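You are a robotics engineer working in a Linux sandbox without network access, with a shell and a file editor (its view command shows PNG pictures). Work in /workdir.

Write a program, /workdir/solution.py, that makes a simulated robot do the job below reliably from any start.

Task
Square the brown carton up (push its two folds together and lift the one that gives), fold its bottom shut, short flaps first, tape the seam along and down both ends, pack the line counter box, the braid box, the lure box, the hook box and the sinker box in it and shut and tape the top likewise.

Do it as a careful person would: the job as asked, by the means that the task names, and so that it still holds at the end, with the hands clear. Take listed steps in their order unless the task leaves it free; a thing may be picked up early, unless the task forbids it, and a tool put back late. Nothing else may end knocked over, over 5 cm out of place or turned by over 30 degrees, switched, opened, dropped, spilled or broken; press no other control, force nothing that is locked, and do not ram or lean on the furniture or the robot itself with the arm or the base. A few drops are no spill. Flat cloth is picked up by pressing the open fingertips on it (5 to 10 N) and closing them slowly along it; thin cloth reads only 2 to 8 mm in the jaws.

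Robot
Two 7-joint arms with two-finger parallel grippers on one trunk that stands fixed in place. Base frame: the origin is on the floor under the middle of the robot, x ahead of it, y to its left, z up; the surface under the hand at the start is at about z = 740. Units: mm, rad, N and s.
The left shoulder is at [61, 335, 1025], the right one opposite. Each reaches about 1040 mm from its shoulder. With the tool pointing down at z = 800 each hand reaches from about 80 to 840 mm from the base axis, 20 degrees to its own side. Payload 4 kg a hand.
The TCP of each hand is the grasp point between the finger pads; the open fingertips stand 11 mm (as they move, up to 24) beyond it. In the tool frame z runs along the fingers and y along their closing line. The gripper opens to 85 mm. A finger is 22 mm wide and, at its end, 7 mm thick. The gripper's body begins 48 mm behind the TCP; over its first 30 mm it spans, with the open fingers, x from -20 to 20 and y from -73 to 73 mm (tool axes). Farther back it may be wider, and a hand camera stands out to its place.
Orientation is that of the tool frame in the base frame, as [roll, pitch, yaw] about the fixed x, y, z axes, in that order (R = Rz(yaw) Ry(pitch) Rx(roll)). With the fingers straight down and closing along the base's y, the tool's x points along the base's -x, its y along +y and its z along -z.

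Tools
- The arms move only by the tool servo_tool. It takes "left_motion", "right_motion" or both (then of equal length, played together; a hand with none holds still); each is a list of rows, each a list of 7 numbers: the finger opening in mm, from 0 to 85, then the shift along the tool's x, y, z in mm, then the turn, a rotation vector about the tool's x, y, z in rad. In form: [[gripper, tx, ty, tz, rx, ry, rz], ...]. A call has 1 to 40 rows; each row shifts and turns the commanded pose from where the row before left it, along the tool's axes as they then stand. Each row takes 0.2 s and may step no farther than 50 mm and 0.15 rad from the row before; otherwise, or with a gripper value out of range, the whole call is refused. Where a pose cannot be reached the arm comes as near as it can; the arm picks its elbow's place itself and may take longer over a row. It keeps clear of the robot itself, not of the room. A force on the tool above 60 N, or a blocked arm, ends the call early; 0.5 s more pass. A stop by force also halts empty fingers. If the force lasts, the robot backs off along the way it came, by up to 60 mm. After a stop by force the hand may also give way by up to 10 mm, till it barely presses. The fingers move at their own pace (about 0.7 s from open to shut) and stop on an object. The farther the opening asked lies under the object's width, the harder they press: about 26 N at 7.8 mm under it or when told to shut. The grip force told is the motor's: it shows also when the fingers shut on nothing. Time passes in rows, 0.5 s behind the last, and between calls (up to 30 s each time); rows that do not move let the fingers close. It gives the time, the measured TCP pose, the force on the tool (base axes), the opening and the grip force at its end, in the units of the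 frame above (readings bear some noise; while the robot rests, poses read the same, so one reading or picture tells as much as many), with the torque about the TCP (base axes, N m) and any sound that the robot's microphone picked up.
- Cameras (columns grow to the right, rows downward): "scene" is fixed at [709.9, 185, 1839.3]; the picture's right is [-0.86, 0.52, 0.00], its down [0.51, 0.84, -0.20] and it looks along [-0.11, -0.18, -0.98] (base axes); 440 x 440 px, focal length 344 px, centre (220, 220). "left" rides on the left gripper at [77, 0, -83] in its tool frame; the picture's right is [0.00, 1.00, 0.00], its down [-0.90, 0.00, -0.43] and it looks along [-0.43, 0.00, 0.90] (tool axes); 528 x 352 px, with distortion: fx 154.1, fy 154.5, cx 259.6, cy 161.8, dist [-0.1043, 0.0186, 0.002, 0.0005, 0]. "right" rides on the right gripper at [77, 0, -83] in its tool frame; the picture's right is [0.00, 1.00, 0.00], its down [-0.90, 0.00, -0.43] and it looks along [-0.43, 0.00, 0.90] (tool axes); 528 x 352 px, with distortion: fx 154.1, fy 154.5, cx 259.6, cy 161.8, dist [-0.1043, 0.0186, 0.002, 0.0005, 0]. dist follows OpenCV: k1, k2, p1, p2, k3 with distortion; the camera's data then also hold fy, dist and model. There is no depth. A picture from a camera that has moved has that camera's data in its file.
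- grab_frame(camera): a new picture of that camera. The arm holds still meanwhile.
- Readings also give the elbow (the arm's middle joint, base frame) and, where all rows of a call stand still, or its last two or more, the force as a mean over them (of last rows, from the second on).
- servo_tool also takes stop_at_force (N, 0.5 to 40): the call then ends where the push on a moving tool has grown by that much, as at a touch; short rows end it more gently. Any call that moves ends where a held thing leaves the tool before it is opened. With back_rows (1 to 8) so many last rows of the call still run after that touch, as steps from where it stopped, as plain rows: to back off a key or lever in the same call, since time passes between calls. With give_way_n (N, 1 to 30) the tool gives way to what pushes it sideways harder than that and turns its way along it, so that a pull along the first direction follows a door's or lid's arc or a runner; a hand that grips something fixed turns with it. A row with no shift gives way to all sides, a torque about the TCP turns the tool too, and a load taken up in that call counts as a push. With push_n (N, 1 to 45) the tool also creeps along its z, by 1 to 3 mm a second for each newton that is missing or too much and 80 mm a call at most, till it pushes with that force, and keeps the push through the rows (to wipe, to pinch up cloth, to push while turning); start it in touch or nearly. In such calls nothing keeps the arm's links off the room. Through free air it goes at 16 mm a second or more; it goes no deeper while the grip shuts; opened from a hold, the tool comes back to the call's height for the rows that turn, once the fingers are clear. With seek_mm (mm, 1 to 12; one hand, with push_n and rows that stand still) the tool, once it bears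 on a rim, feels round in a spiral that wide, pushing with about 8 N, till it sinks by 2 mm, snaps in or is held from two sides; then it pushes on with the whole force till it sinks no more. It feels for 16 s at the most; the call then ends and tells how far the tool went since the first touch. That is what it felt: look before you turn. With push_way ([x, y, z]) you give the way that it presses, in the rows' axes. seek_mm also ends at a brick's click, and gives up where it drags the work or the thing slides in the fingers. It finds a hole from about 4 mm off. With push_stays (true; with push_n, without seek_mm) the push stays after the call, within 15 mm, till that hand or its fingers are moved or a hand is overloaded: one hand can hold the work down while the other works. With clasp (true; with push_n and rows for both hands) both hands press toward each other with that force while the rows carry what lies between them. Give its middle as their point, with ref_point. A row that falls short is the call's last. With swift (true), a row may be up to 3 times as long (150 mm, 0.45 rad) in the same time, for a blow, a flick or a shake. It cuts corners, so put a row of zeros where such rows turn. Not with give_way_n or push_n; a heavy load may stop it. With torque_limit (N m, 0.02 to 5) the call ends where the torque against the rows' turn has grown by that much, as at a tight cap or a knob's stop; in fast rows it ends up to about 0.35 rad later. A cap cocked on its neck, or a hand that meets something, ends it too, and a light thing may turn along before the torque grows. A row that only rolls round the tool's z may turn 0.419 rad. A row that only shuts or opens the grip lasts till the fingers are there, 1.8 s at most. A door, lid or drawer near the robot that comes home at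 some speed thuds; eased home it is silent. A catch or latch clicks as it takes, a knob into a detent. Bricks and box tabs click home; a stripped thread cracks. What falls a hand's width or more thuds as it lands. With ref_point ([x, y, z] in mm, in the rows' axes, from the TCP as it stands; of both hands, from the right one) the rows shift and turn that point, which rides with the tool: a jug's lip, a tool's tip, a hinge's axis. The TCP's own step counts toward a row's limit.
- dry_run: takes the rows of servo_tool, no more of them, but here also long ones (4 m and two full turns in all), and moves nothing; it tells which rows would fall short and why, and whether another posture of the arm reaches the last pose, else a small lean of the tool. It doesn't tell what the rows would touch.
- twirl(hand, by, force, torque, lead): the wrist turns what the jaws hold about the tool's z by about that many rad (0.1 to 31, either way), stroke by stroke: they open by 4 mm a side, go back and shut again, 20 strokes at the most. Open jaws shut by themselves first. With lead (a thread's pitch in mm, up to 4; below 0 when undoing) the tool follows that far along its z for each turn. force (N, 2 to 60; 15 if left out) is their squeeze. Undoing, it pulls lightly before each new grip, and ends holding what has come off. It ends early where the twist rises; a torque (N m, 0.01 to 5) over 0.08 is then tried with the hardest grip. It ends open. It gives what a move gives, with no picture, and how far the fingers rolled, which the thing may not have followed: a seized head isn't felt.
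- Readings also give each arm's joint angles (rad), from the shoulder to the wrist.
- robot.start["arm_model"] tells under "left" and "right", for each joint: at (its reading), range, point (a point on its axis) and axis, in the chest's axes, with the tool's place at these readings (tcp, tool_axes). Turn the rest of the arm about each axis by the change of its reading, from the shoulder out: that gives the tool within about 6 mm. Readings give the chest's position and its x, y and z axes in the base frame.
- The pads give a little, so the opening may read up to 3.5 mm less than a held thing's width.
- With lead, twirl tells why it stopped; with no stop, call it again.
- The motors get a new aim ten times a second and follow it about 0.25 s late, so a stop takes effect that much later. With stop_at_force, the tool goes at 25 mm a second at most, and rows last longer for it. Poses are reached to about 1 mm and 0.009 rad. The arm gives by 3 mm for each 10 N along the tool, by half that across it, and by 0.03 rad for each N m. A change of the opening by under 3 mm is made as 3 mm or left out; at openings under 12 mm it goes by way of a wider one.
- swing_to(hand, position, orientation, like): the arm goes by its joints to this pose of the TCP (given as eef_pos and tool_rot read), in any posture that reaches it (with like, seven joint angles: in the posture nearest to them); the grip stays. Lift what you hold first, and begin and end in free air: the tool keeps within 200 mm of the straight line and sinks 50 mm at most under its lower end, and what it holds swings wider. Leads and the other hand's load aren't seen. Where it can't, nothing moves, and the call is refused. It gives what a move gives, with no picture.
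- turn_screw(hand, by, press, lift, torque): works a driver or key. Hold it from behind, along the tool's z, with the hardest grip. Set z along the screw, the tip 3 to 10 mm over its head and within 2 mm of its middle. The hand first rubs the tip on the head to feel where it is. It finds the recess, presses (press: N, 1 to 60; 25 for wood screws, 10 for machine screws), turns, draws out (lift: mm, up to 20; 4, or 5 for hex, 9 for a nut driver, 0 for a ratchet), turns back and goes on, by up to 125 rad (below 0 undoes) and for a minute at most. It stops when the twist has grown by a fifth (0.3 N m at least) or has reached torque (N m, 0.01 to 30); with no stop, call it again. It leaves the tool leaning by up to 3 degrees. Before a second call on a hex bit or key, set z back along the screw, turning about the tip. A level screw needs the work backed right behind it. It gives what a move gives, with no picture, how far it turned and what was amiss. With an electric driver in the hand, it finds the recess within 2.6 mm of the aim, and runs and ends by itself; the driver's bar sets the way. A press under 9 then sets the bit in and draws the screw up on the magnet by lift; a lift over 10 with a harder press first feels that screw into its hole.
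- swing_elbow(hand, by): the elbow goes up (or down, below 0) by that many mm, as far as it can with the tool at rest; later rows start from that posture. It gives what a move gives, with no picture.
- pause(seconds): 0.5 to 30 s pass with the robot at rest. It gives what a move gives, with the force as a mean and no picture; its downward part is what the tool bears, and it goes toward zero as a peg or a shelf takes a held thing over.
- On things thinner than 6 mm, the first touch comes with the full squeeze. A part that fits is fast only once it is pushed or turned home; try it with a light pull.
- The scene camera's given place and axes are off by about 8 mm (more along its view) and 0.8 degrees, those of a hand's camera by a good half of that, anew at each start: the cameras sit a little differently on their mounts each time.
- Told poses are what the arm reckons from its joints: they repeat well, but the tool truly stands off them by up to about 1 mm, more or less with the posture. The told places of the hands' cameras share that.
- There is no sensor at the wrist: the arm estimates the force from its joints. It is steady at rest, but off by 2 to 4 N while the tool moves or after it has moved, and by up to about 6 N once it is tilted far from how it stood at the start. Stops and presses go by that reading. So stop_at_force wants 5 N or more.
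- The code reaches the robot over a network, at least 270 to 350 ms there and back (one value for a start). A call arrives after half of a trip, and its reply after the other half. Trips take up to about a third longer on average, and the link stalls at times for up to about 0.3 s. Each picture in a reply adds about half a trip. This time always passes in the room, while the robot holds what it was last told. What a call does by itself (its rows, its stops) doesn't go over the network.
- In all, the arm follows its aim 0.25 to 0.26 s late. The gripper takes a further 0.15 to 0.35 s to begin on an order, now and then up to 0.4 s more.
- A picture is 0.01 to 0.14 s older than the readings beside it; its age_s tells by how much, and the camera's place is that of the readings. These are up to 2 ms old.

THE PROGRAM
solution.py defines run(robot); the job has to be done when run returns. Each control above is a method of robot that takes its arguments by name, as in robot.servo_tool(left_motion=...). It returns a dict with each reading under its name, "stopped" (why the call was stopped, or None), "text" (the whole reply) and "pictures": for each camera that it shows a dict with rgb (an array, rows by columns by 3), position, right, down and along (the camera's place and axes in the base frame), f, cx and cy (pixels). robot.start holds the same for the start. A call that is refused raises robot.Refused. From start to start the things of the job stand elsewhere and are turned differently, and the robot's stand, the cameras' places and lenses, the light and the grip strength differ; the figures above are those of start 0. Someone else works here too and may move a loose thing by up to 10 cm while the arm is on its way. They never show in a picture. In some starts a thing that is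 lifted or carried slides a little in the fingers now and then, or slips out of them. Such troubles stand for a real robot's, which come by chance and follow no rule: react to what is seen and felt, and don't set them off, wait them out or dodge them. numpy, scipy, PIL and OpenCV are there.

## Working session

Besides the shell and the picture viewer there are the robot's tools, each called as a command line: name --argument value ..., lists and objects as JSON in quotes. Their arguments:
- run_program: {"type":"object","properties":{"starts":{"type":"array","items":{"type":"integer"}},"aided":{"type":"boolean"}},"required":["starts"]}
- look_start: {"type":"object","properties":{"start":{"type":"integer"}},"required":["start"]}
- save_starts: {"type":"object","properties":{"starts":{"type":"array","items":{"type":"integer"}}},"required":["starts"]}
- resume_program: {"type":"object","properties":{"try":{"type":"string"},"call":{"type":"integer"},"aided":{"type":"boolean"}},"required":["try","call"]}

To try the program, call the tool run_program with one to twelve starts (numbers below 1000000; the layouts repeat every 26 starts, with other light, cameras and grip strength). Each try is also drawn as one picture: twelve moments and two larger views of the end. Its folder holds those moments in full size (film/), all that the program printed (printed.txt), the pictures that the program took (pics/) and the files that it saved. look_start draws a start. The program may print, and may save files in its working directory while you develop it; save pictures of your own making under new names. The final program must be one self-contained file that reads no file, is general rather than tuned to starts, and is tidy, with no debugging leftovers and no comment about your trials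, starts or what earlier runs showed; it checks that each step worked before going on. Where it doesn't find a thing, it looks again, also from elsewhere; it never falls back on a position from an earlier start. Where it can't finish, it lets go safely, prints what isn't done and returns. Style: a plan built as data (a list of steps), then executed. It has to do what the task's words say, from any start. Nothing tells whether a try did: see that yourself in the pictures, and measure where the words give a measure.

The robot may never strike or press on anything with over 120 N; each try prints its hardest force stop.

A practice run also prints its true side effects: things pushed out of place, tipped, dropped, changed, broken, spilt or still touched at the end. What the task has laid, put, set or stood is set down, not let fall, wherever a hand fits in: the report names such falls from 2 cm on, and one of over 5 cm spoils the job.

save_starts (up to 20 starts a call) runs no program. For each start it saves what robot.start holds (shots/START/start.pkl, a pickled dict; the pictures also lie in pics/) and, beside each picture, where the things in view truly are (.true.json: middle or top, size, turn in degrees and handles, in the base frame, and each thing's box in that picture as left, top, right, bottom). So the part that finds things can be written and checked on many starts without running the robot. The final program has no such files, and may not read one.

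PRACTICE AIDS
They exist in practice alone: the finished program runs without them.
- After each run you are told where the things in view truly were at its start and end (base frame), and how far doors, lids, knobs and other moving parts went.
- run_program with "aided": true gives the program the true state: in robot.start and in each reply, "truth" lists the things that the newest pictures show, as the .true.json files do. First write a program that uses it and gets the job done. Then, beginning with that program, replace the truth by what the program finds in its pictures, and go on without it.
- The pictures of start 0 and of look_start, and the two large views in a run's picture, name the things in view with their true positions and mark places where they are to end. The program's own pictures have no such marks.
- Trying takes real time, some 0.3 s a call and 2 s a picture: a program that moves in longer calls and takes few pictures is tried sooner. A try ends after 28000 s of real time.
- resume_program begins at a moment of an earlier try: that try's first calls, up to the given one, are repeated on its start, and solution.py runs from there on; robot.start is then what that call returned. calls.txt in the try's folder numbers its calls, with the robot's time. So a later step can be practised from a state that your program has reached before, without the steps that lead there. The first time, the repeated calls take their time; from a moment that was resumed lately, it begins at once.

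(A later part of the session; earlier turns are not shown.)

```bash
cd /workdir && cat src/70_shut.py
```

```text
# ---------------------------------------------------------------- folding the flaps
# Poses are in the standing carton's frame: x along the seam to the robot's left, y towards the robot.

def on_flap(out, folded, along_flap):
    """A place on the outer face of the flap on this side, and that face's normal."""
    hinge = 112 * out + 47 * Z if abs(out[0]) > 0.5 else 77 * out + 51 * Z
    normal = cos(folded) * out + sin(folded) * Z
    return hinge + along_flap * (cos(folded) * Z - sin(folded) * out) + 2 * normal, normal


def short_finger(hand, folded, off=0):
    out, lean = SIDE[hand] * X, np.interp(folded, (0, 90, 135), (40, 25, 15))
    place, normal = on_flap(out, folded, 60)
    return hand_on(place + off * normal, normal, frame(-sin(lean) * out - cos(lean) * Z, out))


def near_flap_finger(folded, off=0):
    """The right hand bears on the flap's edge at first: a level push would slide the light carton away."""
    R = turn(Y, -25) @ turn(X, -25) @ frame(-Z, -Y)
    if folded < 60:
        return hand_at(on_flap(Y, folded, Carton.FLAP)[0] - 55 * X, R, (0, 0, tip(0) + off))
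    place, normal = on_flap(Y, folded, 64)
    return hand_on(place + off * normal - 55 * X, normal, R)


def far_flap_finger(folded, off=0, lean=0):
    place, normal = on_flap(-Y, folded, 60)
    return hand_on(place + off * normal - 10 * X, normal, turn(X, -lean) @ frame(-sin(35) * X - cos(35) * Z, X))


def on_short_flaps(off, lean):
    """The open left hand by the far wall, with a fingertip on each short flap."""
    return hand_at(vec(0, -45, 30), turn(X, -lean) @ turn(Y, 6) @ frame(-Z, -Y), (0, 0, tip(85) + off))


def bar(x, z, y):
    """The shut right hand, nearly level, with its fingers across the seam."""
    return hand_at(vec(x, y, z), frame(-cos(14) * Y - sin(14) * Z, Z), (-11, 0, 24))


def closing_works():
    return [('left', [short_finger('left', 0, 20), short_finger('left', 60), on_short_flaps(112, 10),
                      raised(far_flap_finger(0, 15, 10), 30), gun_at(-160, 0, 88) @ GUN_GRASP, gun_at(160, 0, 50) @ GUN_GRASP]),
            ('right', [short_finger('right', 0, 20), short_finger('right', 120), near_flap_finger(0, 15),
                       near_flap_finger(90), bar(40, 120, -40), bar(-60, 75, 110)])]


def farthest_fold(job, side, blocks):
    """How far a short flap can be bent into the carton before it meets these blocks."""
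    x, _, z = apply(inverse(job.carton.middle()), outline(blocks, 25)).T
    inward, down = 112 - side * x, 43 - z
    return np.min(90 + np.degrees(np.arctan2(down, inward)), where=np.hypot(inward, down) < Carton.FLAP + 3, initial=135)


def fold_short_flaps(job):
    """Bend both short flaps well past the level, so that they spring back to near it."""
    arms, carton = job.arms, job.carton
    arms.opening.update(left=0, right=0)
    W = job.see_carton()
    overbent = {hand: farthest_fold(job, SIDE[hand], job.contents()) for hand in HANDS}
    for _ in range(2 * TRIES):
        first = {'left': carton.flaps[0], 'right': carton.flaps[2]}
        if sin(carton.flaps[::2]).mean() > 0.9:
            return

        def stroke(hand):
            return [W @ short_finger(hand, folded) for folded in np.linspace(first[hand], overbent[hand], 12)]

        job.bring_both({hand: [W @ short_finger(hand, first[hand], 25)] + stroke(hand) for hand in HANDS})
        before, W = W, job.see_carton()
        if max(apart(before, W)) > 12:
            continue
        arms.move(**{hand: stroke(hand) for hand in HANDS}, speed=40)
        arms.wait(20)
        arms.move(**{hand: [W @ short_finger(hand, folded, 3) for folded in (overbent[hand] - 12, 95, 80)]
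                     + [W @ raised(short_finger(hand, 70, 3), 85)] for hand in HANDS}, speed=60)
        carton.flaps[::2] = 78
        W = job.see_carton({7: (-8, 96), 9: (-8, 96)})
    raise Trouble('the short flaps do not stay down')


def fold_long_flaps(job):
    """Fold both long flaps and keep them shut for a while, so that they stay half shut.

    The short flaps stand up a little and would bar the first long one, so the left hand holds them down meanwhile.
    """
    arms, carton = job.arms, job.carton
    W = job.see_carton()
    for _ in range(2 * TRIES):
        near, far = carton.flaps[1::2]
        if min(near, far) > 46:
            return
        lean = job.least_lean('left', lambda lean: [W @ on_short_flaps(112, lean)], (0, 4, 7, 10))
        hold = far < 20

        def near_stroke():
            return [W @ near_flap_finger(folded) for folded in np.linspace(near, 97, 12)]

        arms.opening.update(left=85, right=0)
        if hold:
            arms.travel('left', [W @ on_short_flaps(off, lean) for off in (112, 0)])
        arms.travel('right', [W @ near_flap_finger(near, 25)] + near_stroke())
        before, W = W, job.see_carton()
        if max(apart(before, W)) > 12:
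            continue
        if hold:
            gap = pose(Carton.FLAP * (sin(carton.flaps[2]) - sin(carton.flaps[0])) / 2 * X)
            arms.move(left=[W @ gap @ on_short_flaps(off, lean) for off in (70, 45)] + [W @ on_short_flaps(0, lean)],
                      speed=50, rest=1)
        arms.move(right=near_stroke(), speed=30, rest=1)
        if hold:
            arms.move(left=W @ on_short_flaps(112, lean))
        carton.flaps[:3] = 90
        W = job.see_carton({8: (-8, 92)})
        if carton.flaps[1] < 70:
            arms.move(right=raised(arms.aim['right'], 100))
            carton.flaps[1] = 30
            W = job.see_carton({8: (-8, 92)}, HANDS)
            continue
        lean = job.least_lean('left', lambda lean: [W @ raised(far_flap_finger(0, 15, lean), 30)], (0, 5, 10, 15))
        stroke = [W @ far_flap_finger(far, 12, lean)] + [W @ far_flap_finger(a, 0, lean) for a in np.linspace(far, 93, 9)]
        arms.opening['left'] = 0
        arms.travel('left', [raised(stroke[0], 40)] + stroke)
        arms.move(right=raised(arms.aim['right'], -7), speed=20)      # pins the carton to the table
        arms.move(left=stroke, speed=30)
        arms.wait(45)
        arms.move(left=[W @ far_flap_finger(a, 3, lean) for a in (80, 65, 50, 38)] + [W @ raised(far_flap_finger(38, 3, lean), 50)],
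                  right=[W @ near_flap_finger(a, 5) for a in (80, 65, 50, 38)] + [W @ near_flap_finger(38, 50)], speed=50)
        carton.flaps[:] = 87, 50, 87, 50
        W = job.see_carton({8: (-8, 92), 10: (-8, 92)})
    raise Trouble('the long flaps do not fold')


# ---------------------------------------------------------------- the tape gun

GUN_GRASP = pose((-95, -30, 5), frame(vec(sin(52), 0, -cos(52)), Z))
ROLL_GRASP = upright(0, 0, 0, -70) @ pose(42 * Y, frame(-Y, X))
HANDLE_END = vec(-178, -30, 6)


def end_pinch(G, askew=0, pitch=25):
    """The left hand round the very end of the gun's handle, pointing along it and down by the pitch."""
    return G @ pose(HANDLE_END, turn(Z, askew) @ frame(vec(cos(pitch), 0, -sin(pitch)), Z))


def shove_gun(job, plan):
    """Slide the gun on the table by the end of its handle.

    From the gun's pose, plan gives how far to swivel it about its roll and how far then to pull it.
    """
    arms, G = job.arms, job.gun.place()
    arms.opening['left'] = 60
    for _ in range(TRIES):
        swivel, pull = plan(G)
        turned = G @ upright(0, 0, 0, swivel)
        goal = turned @ pose((-pull, 0, 0))
        pitch = job.least_lean('left', lambda pitch: [end_pinch(G, swivel, pitch), end_pinch(goal, 0, pitch)], (49, 41, 33, 25), 12)
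        arc = [end_pinch(G @ upright(0, 0, 0, a), swivel - a, pitch) for a in np.linspace(0, swivel, 5)]
        pulled = end_pinch(goal, 0, pitch)
        arms.travel('left', [arc[0] @ pose((12, 0, -65))] + arc + [pulled, pulled @ pose((12, 0, -65))])
        before, G = G, job.see(job.gun, ['left'])
        if max(apart(before, G)) < 6:
            break
    arms.move(left=arc[0], speed=60)
    arms.opening['left'] = 42
    arms.move(left=arc, speed=25)
    arms.grip(left=0)
    if arms.width('left') > 15:
        arms.go(left=pulled, speed=40, rest=1)
        job.gun.put(goal)
    arms.grip(left=60)
    arms.move(left=arms.aim['left'] @ pose((12, 0, -65)), speed=60)
    job.see(job.gun, ['left'])


def draw_gun_near(job):
    """Swivel and pull the gun no farther than it takes for the left hand to reach round its handle."""
    chain = job.arms.chain['left']

    def plan(G):
        turned = (yaw_of(G) - yaw_of(job.gun_home) + 180) % 360 - 180
        least = next((a for a in range(0, 30, 2) if chain.spare_reach(end_pinch(G, a)) > 5), 30)
        ways = [(a, pull) for a in range(least, int(max(least, 21 - turned)) + 1) for pull in range(0, 200, 5)]
        return max(ways, key=lambda way: 9 * min(10, chain.spare_reach(
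            G @ upright(0, 0, 0, way[0]) @ pose((-way[1], 0, 0)) @ GUN_GRASP)) - way[0] - way[1])

    for _ in range(TRIES):
        if chain.spare_reach(job.gun.place() @ GUN_GRASP) > 3:
            return
        shove_gun(job, plan)
    if chain.spare_reach(job.gun.place() @ GUN_GRASP) < 0:
        raise Trouble('the tape gun is out of reach')


def push_gun_home(job):
    def plan(G):
        return 0, -apply(inverse(G), job.gun_home[:3, 3])[0]

    for _ in range(TRIES):
        if abs(plan(job.gun.place())[1]) < 22:
            return
        shove_gun(job, plan)
    raise Trouble('the tape gun is not back in its place')


def gun_at(x, z, pitch):
    """The gun with its roller's axle at (x, z) over the seam and its handle raised by this angle."""
    nose, back = -cos(pitch) * X - sin(pitch) * Z, cos(pitch) * Z - sin(pitch) * X
    return pose((x, 0, z), np.column_stack([nose, back, Y])) @ pose(-Gun.ROLLER)


def way_up(grasp):
    """The gun's way off the table: first nearer, for the stretched arm can hardly lift it."""
    back = -grasp[:3, 2] * (1, 1, 0) / sin(52)
    return [pose(nearer * back + height * Z) @ grasp for nearer, height in ((3, 8), (60, 22), (100, 150))]


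def lift_gun(job, hold, guard, later=()):
    """Lift the gun by this hold on its handle; False if it was not where it had been seen or the jaws did not get it."""
    arms, gun = job.arms, job.gun
    G = gun.place()
    arms.opening['left'] = 60
    arms.travel('left', [backed(G @ hold, 110), G @ hold, *way_up(G @ hold)], later)
    if max(apart(job.see(gun, ['left']), G)) > 15 or arms.chain['left'].spare_reach(gun.place() @ hold) < 0:
        return False
    grasp = gun.place() @ hold
    arms.move(left=backed(grasp, 55))
    if arms.go(left=grasp, speed=60, rest=1, guard=guard):
        arms.grip(left=0)
        if abs(arms.width('left') - np.abs(hold[:3, 1]) @ (0, 22, 32)) < 3.5:
            if job.gun_rest is None:
                job.gun_rest = gun.place()
            gun.hold(arms.pose('left') @ inverse(hold))
            job.pick('left', gun)
            arms.move(left=way_up(grasp), speed=45)
            return True
        arms.grip(left=60)
    arms.move(left=backed(grasp, 110))
    return False


def take_gun(job, later):
    """Take the gun by its handle, in a posture that suits the later poses."""
    for _ in range(2 * TRIES):
        draw_gun_near(job)
        if lift_gun(job, GUN_GRASP, None, later):
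            return
    raise Trouble('the tape gun cannot be taken')


def held_properly(job):
    return max(apart(inverse(job.grasp['left']), GUN_GRASP)) < 1


def lay_gun_down(job):
    arms = job.arms
    rest = job.gun_rest @ inverse(job.grasp['left'])
    arms.travel('left', [*way_up(rest)[::-1], rest])
    rest = job.gun_rest @ inverse(job.present_grasp('left'))
    arms.move(left=way_up(rest)[1::-1], speed=60)
    arms.go(left=raised(rest, -1), speed=25, rest=1, guard=12)
    job.let_go('left', 60, job.gun_rest)
    arms.move(left=backed(arms.aim['left'], 110))
    job.see(job.gun, ['left'])


def hold_from_above(job):
    """The best hold for the left hand on the handle of the fallen gun."""
    gun = job.gun
    G, up = gun.place(), turn(X, -90 * gun.attitude) @ Z
    around = job.things(gun) + job.room()[1:] + gun.bulk()[1:]

    def room(hold):
        path = [backed(G @ hold, 110), G @ hold, *way_up(G @ hold)]
        return min(*(distances(apply(M, hand_points(60)), around).min() for M in (path[1], backed(path[1], 40))), 3,
                   job.arms.chain['left'].spare_reach(*path))

    return max((pose(vec(x, -30, 0) + 5 * up, frame(sin(lean) * X - cos(lean) * up, np.sign(lean) * (X + up)))
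                for lean in (52, 40, 25, 10, -5, -20) for x in (-95, -115)), key=room)


def regrip_paths(job):
    """Paths on which the left hand brings the gun, the right one rolls it over and the left one takes it back."""
    arms, around = job.arms, job.obstacles()
    rolled = np.degrees(np.arctan2(*(arms.aim['left'] @ job.grasp['left'])[2, 1:3])) % 360
    down, best = way_up(job.gun_rest @ GUN_GRASP)[::-1], (-0.5, None)
    for yaw, pitch, x, y, turned in itertools.product((-70, -90, -50, -110), (0, 25), (680, 600, 760), (30, -50),
                                                      (rolled, rolled - 360)):
        G = pose((x, y, 1150), turn(Z, yaw) @ turn(Y, pitch) @ turn(X, rolled))
        rolling = [G @ ROLL_GRASP @ upright(0, 0, 0, angle) for angle in np.linspace(0, turned, 5)]
        brought, taken = G @ inverse(job.grasp['left']), rolling[-1] @ inverse(ROLL_GRASP) @ GUN_GRASP
        paths = [brought, backed(brought, 150)], [backed(rolling[0], 150), *rolling], [backed(taken, 150), taken, *down]
        track = arms.chain['left'].follow([arms.aim['left'], *paths[0]], arms.joints('left'))
        mark = -1 if track is None else arms.chain['left'].ease(track[-3:], around)
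        for hand, path in (('right', paths[1]), ('left', paths[2])):
            if mark > best[0]:
                mark = min(mark, (arms.postures(hand, path, taken=around) or [(-1,)])[0][0])
        best = max(best, (mark, paths), key=lambda entry: entry[0])
        if best[0] > 0.12:
            break
    if best[1] is None:
        raise NoWay('the hands find no way to meet at the tape gun')
    return best[1]


def pass_gun(job, hand, path, grasp):
    """Let this hand take the gun out of the other one."""
    arms, giver, G = job.arms, OTHER[hand], path[1] @ inverse(grasp)
    arms.opening[hand] = 85
    arms.travel(hand, path)
    arms.move(**{hand: path[1]}, speed=25, rest=1, guard=15)
    arms.grip(**{hand: 0})
    if arms.width(hand) < 19:
        raise Trouble('the %s hand does not get the tape gun' % hand)
    job.let_go(giver, 85, G)
    job.gun.hold(arms.pose(hand) @ inverse(grasp))
    job.pick(hand, job.gun)
    arms.move(**{giver: backed(arms.aim[giver], 150)}, speed=25, guard=15)


def regrip_gun(job):
    """Change any hold of the left hand on the gun for the proper grasp."""
    bringing, rolling, taking = regrip_paths(job)
    job.arms.travel('left', bringing)
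    pass_gun(job, 'right', rolling, ROLL_GRASP)
    job.arms.move(right=rolling[2:], spin=25)
    pass_gun(job, 'left', taking, GUN_GRASP)
    job.park('right')


@contextlib.contextmanager
def minding_the_gun(job):
    """End some work where the gun slips out of the hand, and take note of its fall."""
    try:
        yield
    except Lost:
        for hand in list(job.held):
            job.let_go(hand, 60, job.under(hand, Gun.HEIGHT))
        job.gun.fallen = True


def restore_gun(job):
    """If the gun has fallen, pick it up as it lies and lay it back where it lay."""
    gun = job.gun
    for _ in range(2 * TRIES):
        if gun.fallen:
            job.park('right')
            job.see(gun, HANDS)
            gun.fallen = False
        if job.gun_rest is None or (np.array(apart(gun.place(), job.gun_rest)) < (20, 6)).all():
            return
        if gun.attitude == 0:
            draw_gun_near(job)
        with minding_the_gun(job):
            gun.fallen = not lift_gun(job, hold_from_above(job), 15)
            if not gun.fallen:
                if not held_properly(job):
                    regrip_gun(job)
                lay_gun_down(job)
    raise Trouble('the tape gun cannot be put back')


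# Where the roller's axle is aimed (x, z) and the handle's pitch.  The aim lies a little inside the carton,
# and the springs of arm and grip turn that into the roller's pressure.
UP_THE_NEAR_END = [(-135, -5, 88), (-115, -5, 88), (-115, 48, 88), (-118, 62, 88), (-113, 70, 88), (-99, 69, 88),
                   (-88, 61, 88), (-70, 60, 88)]
ALONG_THE_SEAM = [(0, 60, 65), (80, 60, 40)]
DOWN_THE_FAR_END = [(110, 60, 35), (119, 59, 33), (123, 54, 31), (121, 45, 30), (113, 42, 30), (113, 0, 30),
                    (115, 0, 40)]
CUTTING = [(115, 0, pitch) for pitch in (47, 52, 56, 60)]
AWAY = [(140, 0, 56), (170, 40, 56)]


def hold_flaps(job):
    """Press the long flaps down with the right hand, its fingertips just past the far flap's edge."""
    arms, carton = job.arms, job.carton
    arms.opening['right'] = 0
    for _ in range(TRIES):
        W = job.see_carton({8: (30, 92), 10: (30, 92)}, ['left'])
        y = max(on_flap(-Y, carton.flaps[3], Carton.FLAP)[0][1] - 6, -27)
        above, pressing = W @ bar(40, 75 + Carton.FLAP * cos(min(carton.flaps[1::2])), y), W @ bar(40, 44, y)
        arms.travel('right', [above, pressing, W @ bar(40, 75, 110), W @ bar(-60, 75, 110), W @ bar(-60, 45, -2)],
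                    others=[W @ gun_at(x, z, 88) @ GUN_GRASP for x, z in ((-165, 30), (-115, -5), (-70, 60))])
        arms.move(right=pressing, speed=40, rest=1)
        carton.flaps[:] = 88
        W = job.see_carton({10: (30, 92)})
        if carton.flaps[3] > 80:
            return W
        arms.move(right=above, speed=60)
    raise Trouble('the flaps cannot be held shut')


def run_tape(job, way):
    """With the gun in hand, lay one strip up the near end, along the seam and down the far end, and cut it."""
    arms = job.arms
    arms.travel('left', way)
    W, grasp = job.see_carton(), inverse(job.present_grasp('left'))

    def roll(stations, speed=30):
        arms.move(left=[W @ gun_at(*station) @ grasp for station in stations], speed=speed, rest=1)

    roll(UP_THE_NEAR_END)
    arms.move(right=[raised(arms.aim['right'], 25), W @ bar(40, 75, 110)])
    roll(ALONG_THE_SEAM, 45)
    arms.move(right=[W @ bar(-60, 75, 110), W @ bar(-60, 70, -2)])
    arms.move(right=W @ bar(-60, 44, -2), speed=20, rest=1)
    W = job.see_carton()
    roll(DOWN_THE_FAR_END)
    for station in CUTTING:
        roll([station])
        if arms.heard('snap'):
            break
    roll(AWAY, 60)


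def tape_shows(view, W, strip, beside):
    """How much the colour along a strip on the carton differs from that on both sides of it."""
    colours = [np.log(np.median(sample(view.rgb, view.pixels(apply(W, strip + k * beside))), axis=0) + 10)
               for k in (0, -1, 1)]
    return min(np.linalg.norm(colours[0] - other) for other in colours[1:])


def taped(job):
    """Whether tape is seen down both ends and along the seam."""
    W = job.carton.middle()
    for hand in HANDS:
        eyes = [vec(SIDE[hand] * (300 - k / 2), 30 + k, 190 + k / 2) for k in (0, 40, 80, 120)]
        job.arms.travel(hand, [job.arms.roomy(hand, [W @ camera_at(eye, vec(SIDE[hand] * 100, 0, 20)) for eye in eyes])])
    W, marks = job.see_carton(), []
    for hand, view in zip(HANDS, job.take(*HANDS)):
        down = np.array([(SIDE[hand] * 114, y, z) for y in range(-12, 13, 4) for z in range(12, 26, 3)])
        top = np.array([(SIDE[hand] * x, y, 54) for y in (-15, -10, 10, 15) for x in range(10, 80, 8)])
        marks += [tape_shows(view, W, strip, 48 * Y) for strip in (down, top)]
    return min(marks) > 0.05


def tape_seam(job):
    arms = job.arms
    restore_gun(job)
    for _ in range(TRIES):
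        W = hold_flaps(job)
        way = [W @ gun_at(*station) @ GUN_GRASP
               for station in [(-165, 30, 88)] + UP_THE_NEAR_END + ALONG_THE_SEAM + DOWN_THE_FAR_END + CUTTING + AWAY]
        with minding_the_gun(job):
            take_gun(job, way)
            run_tape(job, way)
            lay_gun_down(job)
        arms.move(right=[raised(arms.aim['right'], 30), W @ bar(0, 130, 100)])
        restore_gun(job)
        if taped(job):
            return
    raise Trouble('the tape does not show all along')


# ---------------------------------------------------------------- turning the carton over

def clasp(hand, rolled, off, lifted):
    """The open hand with its fingertips at an end wall, while the carton is rolled about its seam."""
    end, pitch = SIDE[hand] * X, 30 - rolled * 65 / 180
    return raised(pose(rotation=turn(X, rolled)) @ hand_on((114 + off) * end, end, frame(-cos(pitch) * end - sin(pitch) * Z, -Z), 85), lifted)


def clasping_works(rolled):
    return [(hand, [clasp(hand, rolled, 50, 20), clasp(hand, rolled, 0, 85)]) for hand in HANDS]


def turn_over(job):
    """Clasp the carton by its ends, roll it half a turn and set it down on its taped bottom."""
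    arms, carton = job.arms, job.carton
    if carton.state[2] < ON_LEGS - 30:
        return
    packing = [('left', [pose((x, 15, 180), turn(X, 7) @ DOWN) for x in (-26, 40)]),
               ('right', [pose((-48, -20, 180), turn(X, -16) @ DOWN)])]
    goal = job.best_spot(ON_BOTTOM + 1, packing + closing_works() + clasping_works(180), 40)
    arms.opening.update(left=85, right=85)
    W = carton.middle()
    for _ in range(TRIES):
        W = upright(*W[:3, 3], yaw_of(W))
        high = raised(goal, W[2, 3] - goal[2, 3])

        def roll(hand, nearer):
            return [between(W, high, a / 180) @ pose(nearer * sin(a) * Y) @ clasp(hand, a, -4, 85) for a in range(0, 181, 15)]

        nearer = max(job.least_lean(hand, lambda nearer: roll(hand, nearer), (0, 25, 50, 75), 15) for hand in HANDS)
        ways = {hand: roll(hand, nearer) + [goal @ clasp(hand, 180, -4, 20)] for hand in HANDS}
        job.bring_both({hand: [W @ clasp(hand, 0, 50, 20), W @ clasp(hand, 0, 0, 0)] + ways[hand] for hand in HANDS})
        before, W = W, job.see_carton()
        if max(apart(before, W)) < 8:
            break
    arms.move(**{hand: W @ clasp(hand, 0, 8, 0) for hand in HANDS}, speed=80)
    arms.move(**{hand: W @ clasp(hand, 0, -4, 0) for hand in HANDS}, speed=15, rest=1)
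    arms.move(**{hand: W @ clasp(hand, 0, -4, 40) for hand in HANDS}, speed=60)
    arms.move(**ways, speed=80, spin=28)
    arms.move(**{hand: goal @ clasp(hand, 180, -4, 0) for hand in HANDS}, speed=25, rest=2)
    arms.move(**{hand: [goal @ clasp(hand, 180, 15, 0), goal @ clasp(hand, 180, 50, 70)] for hand in HANDS}, speed=80)
    carton.put(raised(goal, -1))
    carton.state[6:] = [180 - carton.angle] + [0] * 4 + [90] * 4
    job.see_carton(hands=HANDS)
```

```bash
cd /workdir && cat src/20_arms.py
```

```text
# ---------------------------------------------------------------- the arms

WRIST = 309.5                 # from the wrist's centre to the TCP
LENS = vec(77, 0, -83)        # the hand camera in the tool frame
DOWN = frame(-Z, X)


def tip(opening):
    """How far the fingertips stand beyond the TCP."""
    return 24 - 57 * (1 - np.sqrt(1 - (opening / 114 - 0.11) ** 2))


def wrist(M):
    return M[:3, 3] - WRIST * M[:3, 2]


def hand_at(place, rotation, point):
    """The tool pose that brings this point of the hand to a place."""
    return pose(place - rotation @ np.asarray(point, float), rotation)


def hand_on(place, normal, rotation, opening=0):
    """The tool pose in which the fingertips' nearest edge touches a surface."""
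    stand_off = 11 * abs(normal @ rotation[:, 0]) + (opening / 2 + 7) * abs(normal @ rotation[:, 1])
    return hand_at(place + stand_off * normal, rotation, (0, 0, tip(opening)))


def camera_at(place, target, up=Z):
    return hand_at(place, frame(target - place, up), LENS)


def hand_points(opening):
    """Points on the hand's outline in the tool frame."""
    half, end = opening / 2, tip(opening)
    lower, upper = min(half + 33, 73), 63 + opening / 9
    profile = np.array([(11, half, end), (11, half + 7, end), (11, half + 9, -12), (18, half + 12, -18),
                        (18, lower, -21), (18, upper, -78)])
    finger = [*np.linspace(profile[:-1], profile[1:], 4).reshape(-1, 3), (20, 15, -48)]
    fittings = [(88, 13, -82), (99, 13, -100), (-56, 22, -80), (-56, 22, -116), (84, 47, -140), (84, 47, -162)]
    return np.array([(sx * x, sy * y, z) for x, y, z in finger for sx in (1, -1) for sy in (1, -1)]
                    + [(x, sy * y, z) for x, y, z in fittings for sy in (1, -1)]
                    + [(39 * cos(a), 39 * sin(a), -s) for s in range(100, 290, 20) for a in range(0, 360, 45)], float)


class Chain:
    """Kinematics of one arm."""

    def __init__(self, start, hand):
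        model = start['arm_model'][hand]
        chest = pose(start['chest position'], np.array(start['chest axes']).T)
        self.zero = np.array(model['at'])
        self.low, self.high = np.array(model['range']).T
        self.points = apply(chest, model['point'])
        self.axes = np.array([chest[:3, :3] @ unit(axis) for axis in model['axis']])
        x, _, z = np.array(model['tool_axes'])
        self.tool = chest @ pose(model['tcp'], frame(z, x))
        self.shoulder = self.points[1]

    def forward(self, q):
        """The tool's pose, and each joint's place and axis."""
        R, shift = np.eye(3), np.zeros(3)
        points, axes = np.empty((7, 3)), np.empty((7, 3))
        for i in range(7):
            points[i], axes[i] = R @ self.points[i] + shift, R @ self.axes[i]
            R = R @ from_rotvec(self.axes[i] * (q[i] - self.zero[i]))
            shift = points[i] - R @ self.points[i]
        return pose(shift, R) @ self.tool, points, axes

    def solve(self, goal, q, rounds, centring=0.0):
        """Joint angles near q that reach the goal, or None."""
        low, high = self.low + 0.03, self.high - 0.03
        for k in range(rounds):
            M, points, axes = self.forward(q)
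            error = np.r_[(goal[:3, 3] - M[:3, 3]) / 300, to_rotvec(goal[:3, :3] @ M[:3, :3].T)]
            if np.linalg.norm(error) < 1e-3 and (k > 8 or not centring):
                break
            J = np.vstack([np.cross(axes, M[:3, 3] - points).T / 300, axes.T])
            pull = -centring * ((2 * q - low - high) / (high - low)) ** 5 * (np.arange(7) != 3)
            for _ in range(2):
                step = pull + J.T @ np.linalg.solve(J @ J.T + 1e-3 * np.eye(6), error - J @ pull)
                stuck = ((q >= high) & (step > 0)) | ((q <= low) & (step < 0))
                if not stuck.any():
                    break
                J = J * ~stuck
            q = np.clip(q + step * min(1, 0.4 / (np.abs(step).max() + 1e-9)), low, high)
        return q if np.linalg.norm(error) < 7e-3 else None

    def follow(self, path, q):
        """The postures along a path, or None where it leaves the arm's reach."""
        track = [q]
        for A, B in zip(path, path[1:]):
            count = in_steps(A, B, 60, 18)
            for i in range(count):
                q = self.solve(between(A, B, (i + 1) / count), q, 16)
                if q is None:
                    return None
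                track.append(q)
        return np.array(track)

    def ease(self, track, taken):
        """A mark for postures: high for joints far from their ends, a bent wrist, an elbow up and out, and a free arm."""
        room = min(np.minimum(track - self.low, self.high - track).min(), 0.15 + np.abs(track[:, 5]).min() / 2)
        links = np.array([self.links(q) for q in track[::-2]])
        free = distances(links.reshape(-1, 3), taken).min() - 48
        outwards = np.cross(Z, links[:, -1] - self.shoulder) * np.sign(self.shoulder[1])
        elbow_out = ((links[:, 3] - self.shoulder) * outwards).sum(axis=1) / np.linalg.norm(outwards, axis=1)
        return (min(room, 0.35) + min(links[:, 3, 2].min() - 1250, 0) / 1000 + min(elbow_out.min() + 60, 0) / 800
                + min(free - 30, 0) / 150)

    def links(self, q):
        """Points along the arm from the middle of the upper arm to the wrist."""
        joints = self.forward(q)[1]
        return np.vstack([np.linspace(joints[2], joints[3], 4), np.linspace(joints[3], joints[5], 7)])

    def postures(self, path, now, taken=()):
        """Marks and postures at the start of a path from which it can be followed, the best first."""
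        seeds = [vec(a, 0.8, -a, 1.2, b, c, d) for a in (-0.5, 0.5) for b, c in ((0, 1), (0, -1), (1.8, 1), (-1.8, 1))
                 for d in (-1.8, 1.8)]
        found = []
        for seed in [now] + seeds:
            q = self.solve(path[0], seed, 60, centring=0.1)
            if q is not None and q[1] > -0.3 and all(np.abs(q - other).max() > 0.3 for _, other in found):
                track = self.follow(path, q)
                if track is not None:
                    change = 0.07 * np.abs(q - now)[:6].max() + 0.01 * abs(q - now)[6]
                    found.append((self.ease(track, taken) - change, q))
        return sorted(found, key=lambda item: -item[0])

    def legs(self, a, b):
        """The straight way between two postures, in pieces over which the tool keeps near a straight line."""
        if np.abs(b - a).max() < 1e-6:
            return []
        track = np.linspace(a, b, 3 + int(np.abs(b - a).max() / 0.1))
        places = np.array([self.forward(q)[0][:3, 3] for q in track])
        strays = np.linalg.norm(places - np.linspace(places[0], places[-1], len(track)), axis=1).max()
        if strays < 160 and places[:, 2].min() > places[[0, -1], 2].min() - 35:
            return [track]
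        return self.legs(a, (a + b) / 2) + self.legs((a + b) / 2, b)

    def spare_reach(self, *poses):
        """How much farther the arm could stretch at the worst of these tool poses."""
        return min(728 - np.linalg.norm(wrist(M) - self.shoulder) for M in poses)


class Arms:
    """Moves the two arms and keeps what they last told."""

    def __init__(self, robot, obstacles):
        self.robot, self.obstacles = robot, obstacles
        self.chain = {hand: Chain(robot.start, hand) for hand in HANDS}
        self.told = robot.start
        self.aim = {hand: self.pose(hand) for hand in HANDS}
        self.opening = dict.fromkeys(HANDS, 85)
        self.load = dict.fromkeys(HANDS, ())      # blocks in the tool frame of what each hand carries
        self.least_width = dict.fromkeys(HANDS, 0)
        self.margin = 25                          # how far a way through free air keeps off things

    def pose(self, hand):
        return pose(self.told[hand + '_eef_pos'], Rotation.from_euler('xyz', self.told[hand + '_tool_rot']).as_matrix())

    def joints(self, hand):
        return np.array(self.told[hand + '_joint angles'])

    def force(self, hand):
        return np.array(self.told[hand + '_force'])

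    def width(self, hand):
        return self.told[hand + '_grip_width']

    def heard(self, sound):
        """Whether this was the last sound of the last call."""
        return bool(re.search(r'heard:.*%s\W*$' % sound, self.told['text'], re.MULTILINE))

    def body(self, hand, posture=None):
        """Blocks that hold the arm and its hand, as they stand or in another posture."""
        M, joints, _ = self.chain[hand].forward(self.joints(hand) if posture is None else posture)
        M = self.pose(hand) if posture is None else M
        half = self.width(hand) / 2
        return [rod(joints[1], joints[3], 55), rod(joints[3], joints[5], 50),
                block(M, (-45, 45), (-45, 45), (-WRIST - 45, -80)), block(M, (-56, 99), (-30, 30), (-162, -85)),
                block(M, (-20, 20), (-72, 72), (-85, -46))] + [
                part for side in (1, -1) for part in (block(M, (-20, 20), (side * (half - 12), side * 72), (-46, -15)),
                                                      block(M, (-11, 11), (side * half, side * (half + 9)), (-15, 22)))]

    def note(self, reply, **aims):
        """Take in the reply to a call that was to bring hands to these poses.  False if it did not."""
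        self.told = reply
        arrived = not reply['stopped'] and 'out of reach' not in reply['text']
        self.aim.update(aims if arrived else {hand: self.pose(hand) for hand in aims})
        for hand in HANDS:
            if self.load[hand] and self.width(hand) < self.least_width[hand]:
                self.load[hand] = ()
                raise Lost('the %s hand has lost what it held' % hand)
        return arrived

    def wait(self, seconds):
        for left in np.arange(seconds, 0, -30):
            self.note(self.robot.pause(seconds=float(min(left, 30))))

    def stopped_idly(self, hands):
        """Whether the last call ended only because a pushing finger lost touch or a joint fell behind."""
        why = self.told['stopped'] or ''
        unloaded = all(np.linalg.norm(self.force(hand)) < 12 for hand in hands)
        return 'left the tool' in why or ('blocked' in why and unloaded)

    def rows(self, hand, poses):
        steps = [inverse(A) @ B for A, B in zip([self.aim[hand]] + poses, poses)]
        return [[float(v) for v in (self.opening[hand], *S[:3, 3], *to_rotvec(S[:3, :3]))] for S in steps]

    def go(self, speed=150, spin=34, rest=0, guard=None, **ways):
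        """Lead the named hands through poses together, at mm/s and degrees/s.  False if it ended early."""
        ways = {hand: way if isinstance(way, list) else [way] for hand, way in ways.items()}
        plan = {hand: [self.aim[hand]] for hand in ways}
        for k in range(max(map(len, ways.values()))):
            legs = {hand: (plan[hand][-1], way[min(k, len(way) - 1)]) for hand, way in ways.items()}
            count = max(in_steps(*leg, speed / 5, spin / 5) for leg in legs.values())
            for hand, leg in legs.items():
                plan[hand] += [between(*leg, (i + 1) / count) for i in range(count)]
        plan = {hand: poses[1:] + poses[-1:] * rest for hand, poses in plan.items()}
        options = {'stop_at_force': guard} if guard else {}
        stops = 0
        while all(plan.values()):
            reply = self.robot.servo_tool(**{hand + '_motion': self.rows(hand, poses[:40]) for hand, poses in plan.items()},
                                          **options)
            if self.note(reply, **{hand: poses[:40][-1] for hand, poses in plan.items()}):
                plan = {hand: poses[40:] for hand, poses in plan.items()}
            elif stops < 4 and self.stopped_idly(plan):
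                stops, row = stops + 1, max(0, int(re.search(r'row (\d+)', reply['stopped']).group(1)) - 1)
                plan = {hand: [between(self.aim[hand], poses[row], s) for s in (0.2, 0.4, 0.6, 0.8)] + poses[row:]
                        for hand, poses in plan.items()}
            else:
                return False
        return True

    def move(self, **how):
        """As go, for a move that has to run to its end."""
        if not self.go(**how):
            raise Trouble('a move ended early (%s)' % (self.told['stopped'] or 'out of reach'))

    def grip(self, **openings):
        self.opening.update(openings)
        self.go(rest=4, **{hand: self.aim[hand] for hand in openings})

    def reaches(self, hand, path):
        """Whether the robot itself can follow a path from its present posture."""
        poses = [self.aim[hand]] + path
        legs = [i + 1 for i in range(len(path))]
        length = np.cumsum([apart(poses[i - 1], poses[i]) for i in legs], axis=0)
        count = min(40, int(((length[:, 0] < 3900) & (length[:, 1] < 700)).sum()))
        reply = self.robot.dry_run(**{hand + '_motion': self.rows(hand, path[:count])})
        return 'would fall short: row' not in reply['text']

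    def clear(self, hand, track):
        """Whether arm, hand and load keep off everything in these postures; near the ends less room will do."""
        other, chain = OTHER[hand], self.chain[hand]
        blocks = self.obstacles() + self.body(other) + [(self.pose(other) @ M, half) for M, half in self.load[other]]
        shape = np.vstack([hand_points(self.opening[hand]), outline(self.load[hand], 4)])
        points = np.array([np.vstack([chain.links(q), apply(chain.forward(q)[0], shape)]) for q in track])
        room = distances(points.reshape(-1, 3), blocks).reshape(len(track), -1)
        room = np.minimum(room[:, :11].min(axis=1) - 48, room[:, 11:].min(axis=1))
        needs = [min(room[end] - 3, room[end] / 2) + np.linalg.norm(points[:, 11] - points[end, 11], axis=1) / 5
                 for end in (0, -1)]
        return room[-1] > -5 and (room >= np.minimum(np.minimum(*needs), self.margin)).all()

    def roomy(self, hand, poses):
        """The first of these poses that is within reach and well off everything, or the nearest to that."""
        blocks, shape = self.obstacles() + self.body(OTHER[hand]), hand_points(self.opening[hand])
        return max(poses, key=lambda M: min(self.chain[hand].spare_reach(M), 5,
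                                            distances(apply(M, shape), blocks).min() - 25))

    def aloft(self, hand, M, height):
        """A pose raised, and drawn towards the shoulder as far as it takes to stay within reach."""
        chain = self.chain[hand]
        toward = unit((chain.shoulder - M[:3, 3]) * (1, 1, 0))
        poses = [pose(height * Z + back * toward) @ M for back in range(0, 200, 10)]
        return next((M for M in poses if chain.spare_reach(M) > 10), poses[-1])

    def travel(self, hand, path, later=(), others=()):
        """Bring a hand through free air to the start of a path.

        The posture has to suit all of the path.  As far as can be, it also suits the later poses
        and leaves the other arm room for the poses named as others.
        """
        other = OTHER[hand]
        taken = self.body(other)
        for _, q in self.postures(other, others)[:1] if others else ():
            taken += self.body(other, q) + self.body(other, self.chain[other].follow(others, q)[-1])
        near = distances(apply(path[0], hand_points(self.opening[hand])), self.obstacles()).min() < 70
        leads = [[self.aloft(hand, path[0], height)] for height in (90, 180)]
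        for lift, margin in ((0, 25), (130, 25), (0, 10), (130, 10), (0, 2)):
            self.margin = margin
            if lift:
                self.glide(hand, [self.aloft(hand, self.aim[hand], lift)], -1)
            if self.glide(hand, path, -1 if self.load[hand] else 0.15, later, taken):
                return
            best = self.postures(hand, path, later, taken)
            if best and best[0][0] < 0.25 and self.glide(hand, path, best[0][0] - 0.05, later, taken):
                return
            for lead in (*leads, []) if near else ([], *leads):
                goals = self.postures(hand, lead + path, later, taken) if lead else best
                if self.swing(hand, lead + path, goals) and (not lead or self.glide(hand, path, -1)):
                    return
            if self.glide(hand, path, -1):
                return
        raise NoWay('the %s arm finds no way to %s' % (hand, path[0][:3, 3].round()))

    def postures(self, hand, path, later=(), taken=()):
        """Marks and postures for a path and the later poses, or failing that for the path alone."""
        chain, now = self.chain[hand], self.joints(hand)
        return later and chain.postures([*path, *later], now, taken) or chain.postures(path, now, taken)

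    def glide(self, hand, path, ease, later=(), taken=()):
        """Go to the start of a path in the present posture, if that is good for it."""
        chain, start, goal = self.chain[hand], self.aim[hand], path[0]
        top = max(start[2, 3], goal[2, 3])
        for extra in (None, 0, 50, 100, 170):
            via = [] if extra is None else [self.aloft(hand, M, top + extra - M[2, 3]) for M in (start, goal)]
            lead = chain.follow([start] + via + [goal], self.joints(hand))
            if lead is None or not self.clear(hand, lead):
                continue
            rest = chain.follow([*path, *later], lead[-1])
            if rest is not None and chain.ease(rest, taken) > ease and self.reaches(hand, via + path):
                return self.go(**{hand: via + [goal]}, speed=220, spin=40)
        return False

    def swing(self, hand, path, goals):
        """Go to the start of a path by the joints, into one of these marked postures.

        On the way the arm may be raised by some share towards a pose in which the hand is high above everything.
        Postures with a joint near its end are left out, for the robot may take another one in their stead.
        """
        chain, now = self.chain[hand], self.joints(hand)
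        room = max(self.margin, 12) / 100
        goals = [q for _, q in goals if np.delete(np.minimum(q - chain.low, chain.high - q), 3).min() > room]
        for goal, lift in itertools.product(goals[:3], (0, 0.5, 1)):
            high = [q + lift * (vec(0, 0.3, 0, 1.3, 0, 0, 0) - q) * (0, 1, 0, 1, 0, 0, 0) for q in (now, goal)]
            legs = [leg for a, b in zip([now] + high, high + [goal]) for leg in chain.legs(a, b)]
            if not self.clear(hand, np.concatenate(legs)):
                continue
            for leg in legs:
                M = path[0] if leg is legs[-1] else chain.forward(leg[-1])[0]
                try:
                    reply = self.robot.swing_to(hand=hand, position=M[:3, 3].tolist(), like=leg[-1].tolist(),
                                                orientation=Rotation.from_matrix(M[:3, :3]).as_euler('xyz').tolist())
                except self.robot.Refused:
                    break
                if not self.note(reply, **{hand: M}) or np.abs(self.joints(hand) - leg[-1]).max() > 0.6:
                    return False
            else:
                return self.reaches(hand, path)
            if leg is not legs[0]:
                return False
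        return False
```

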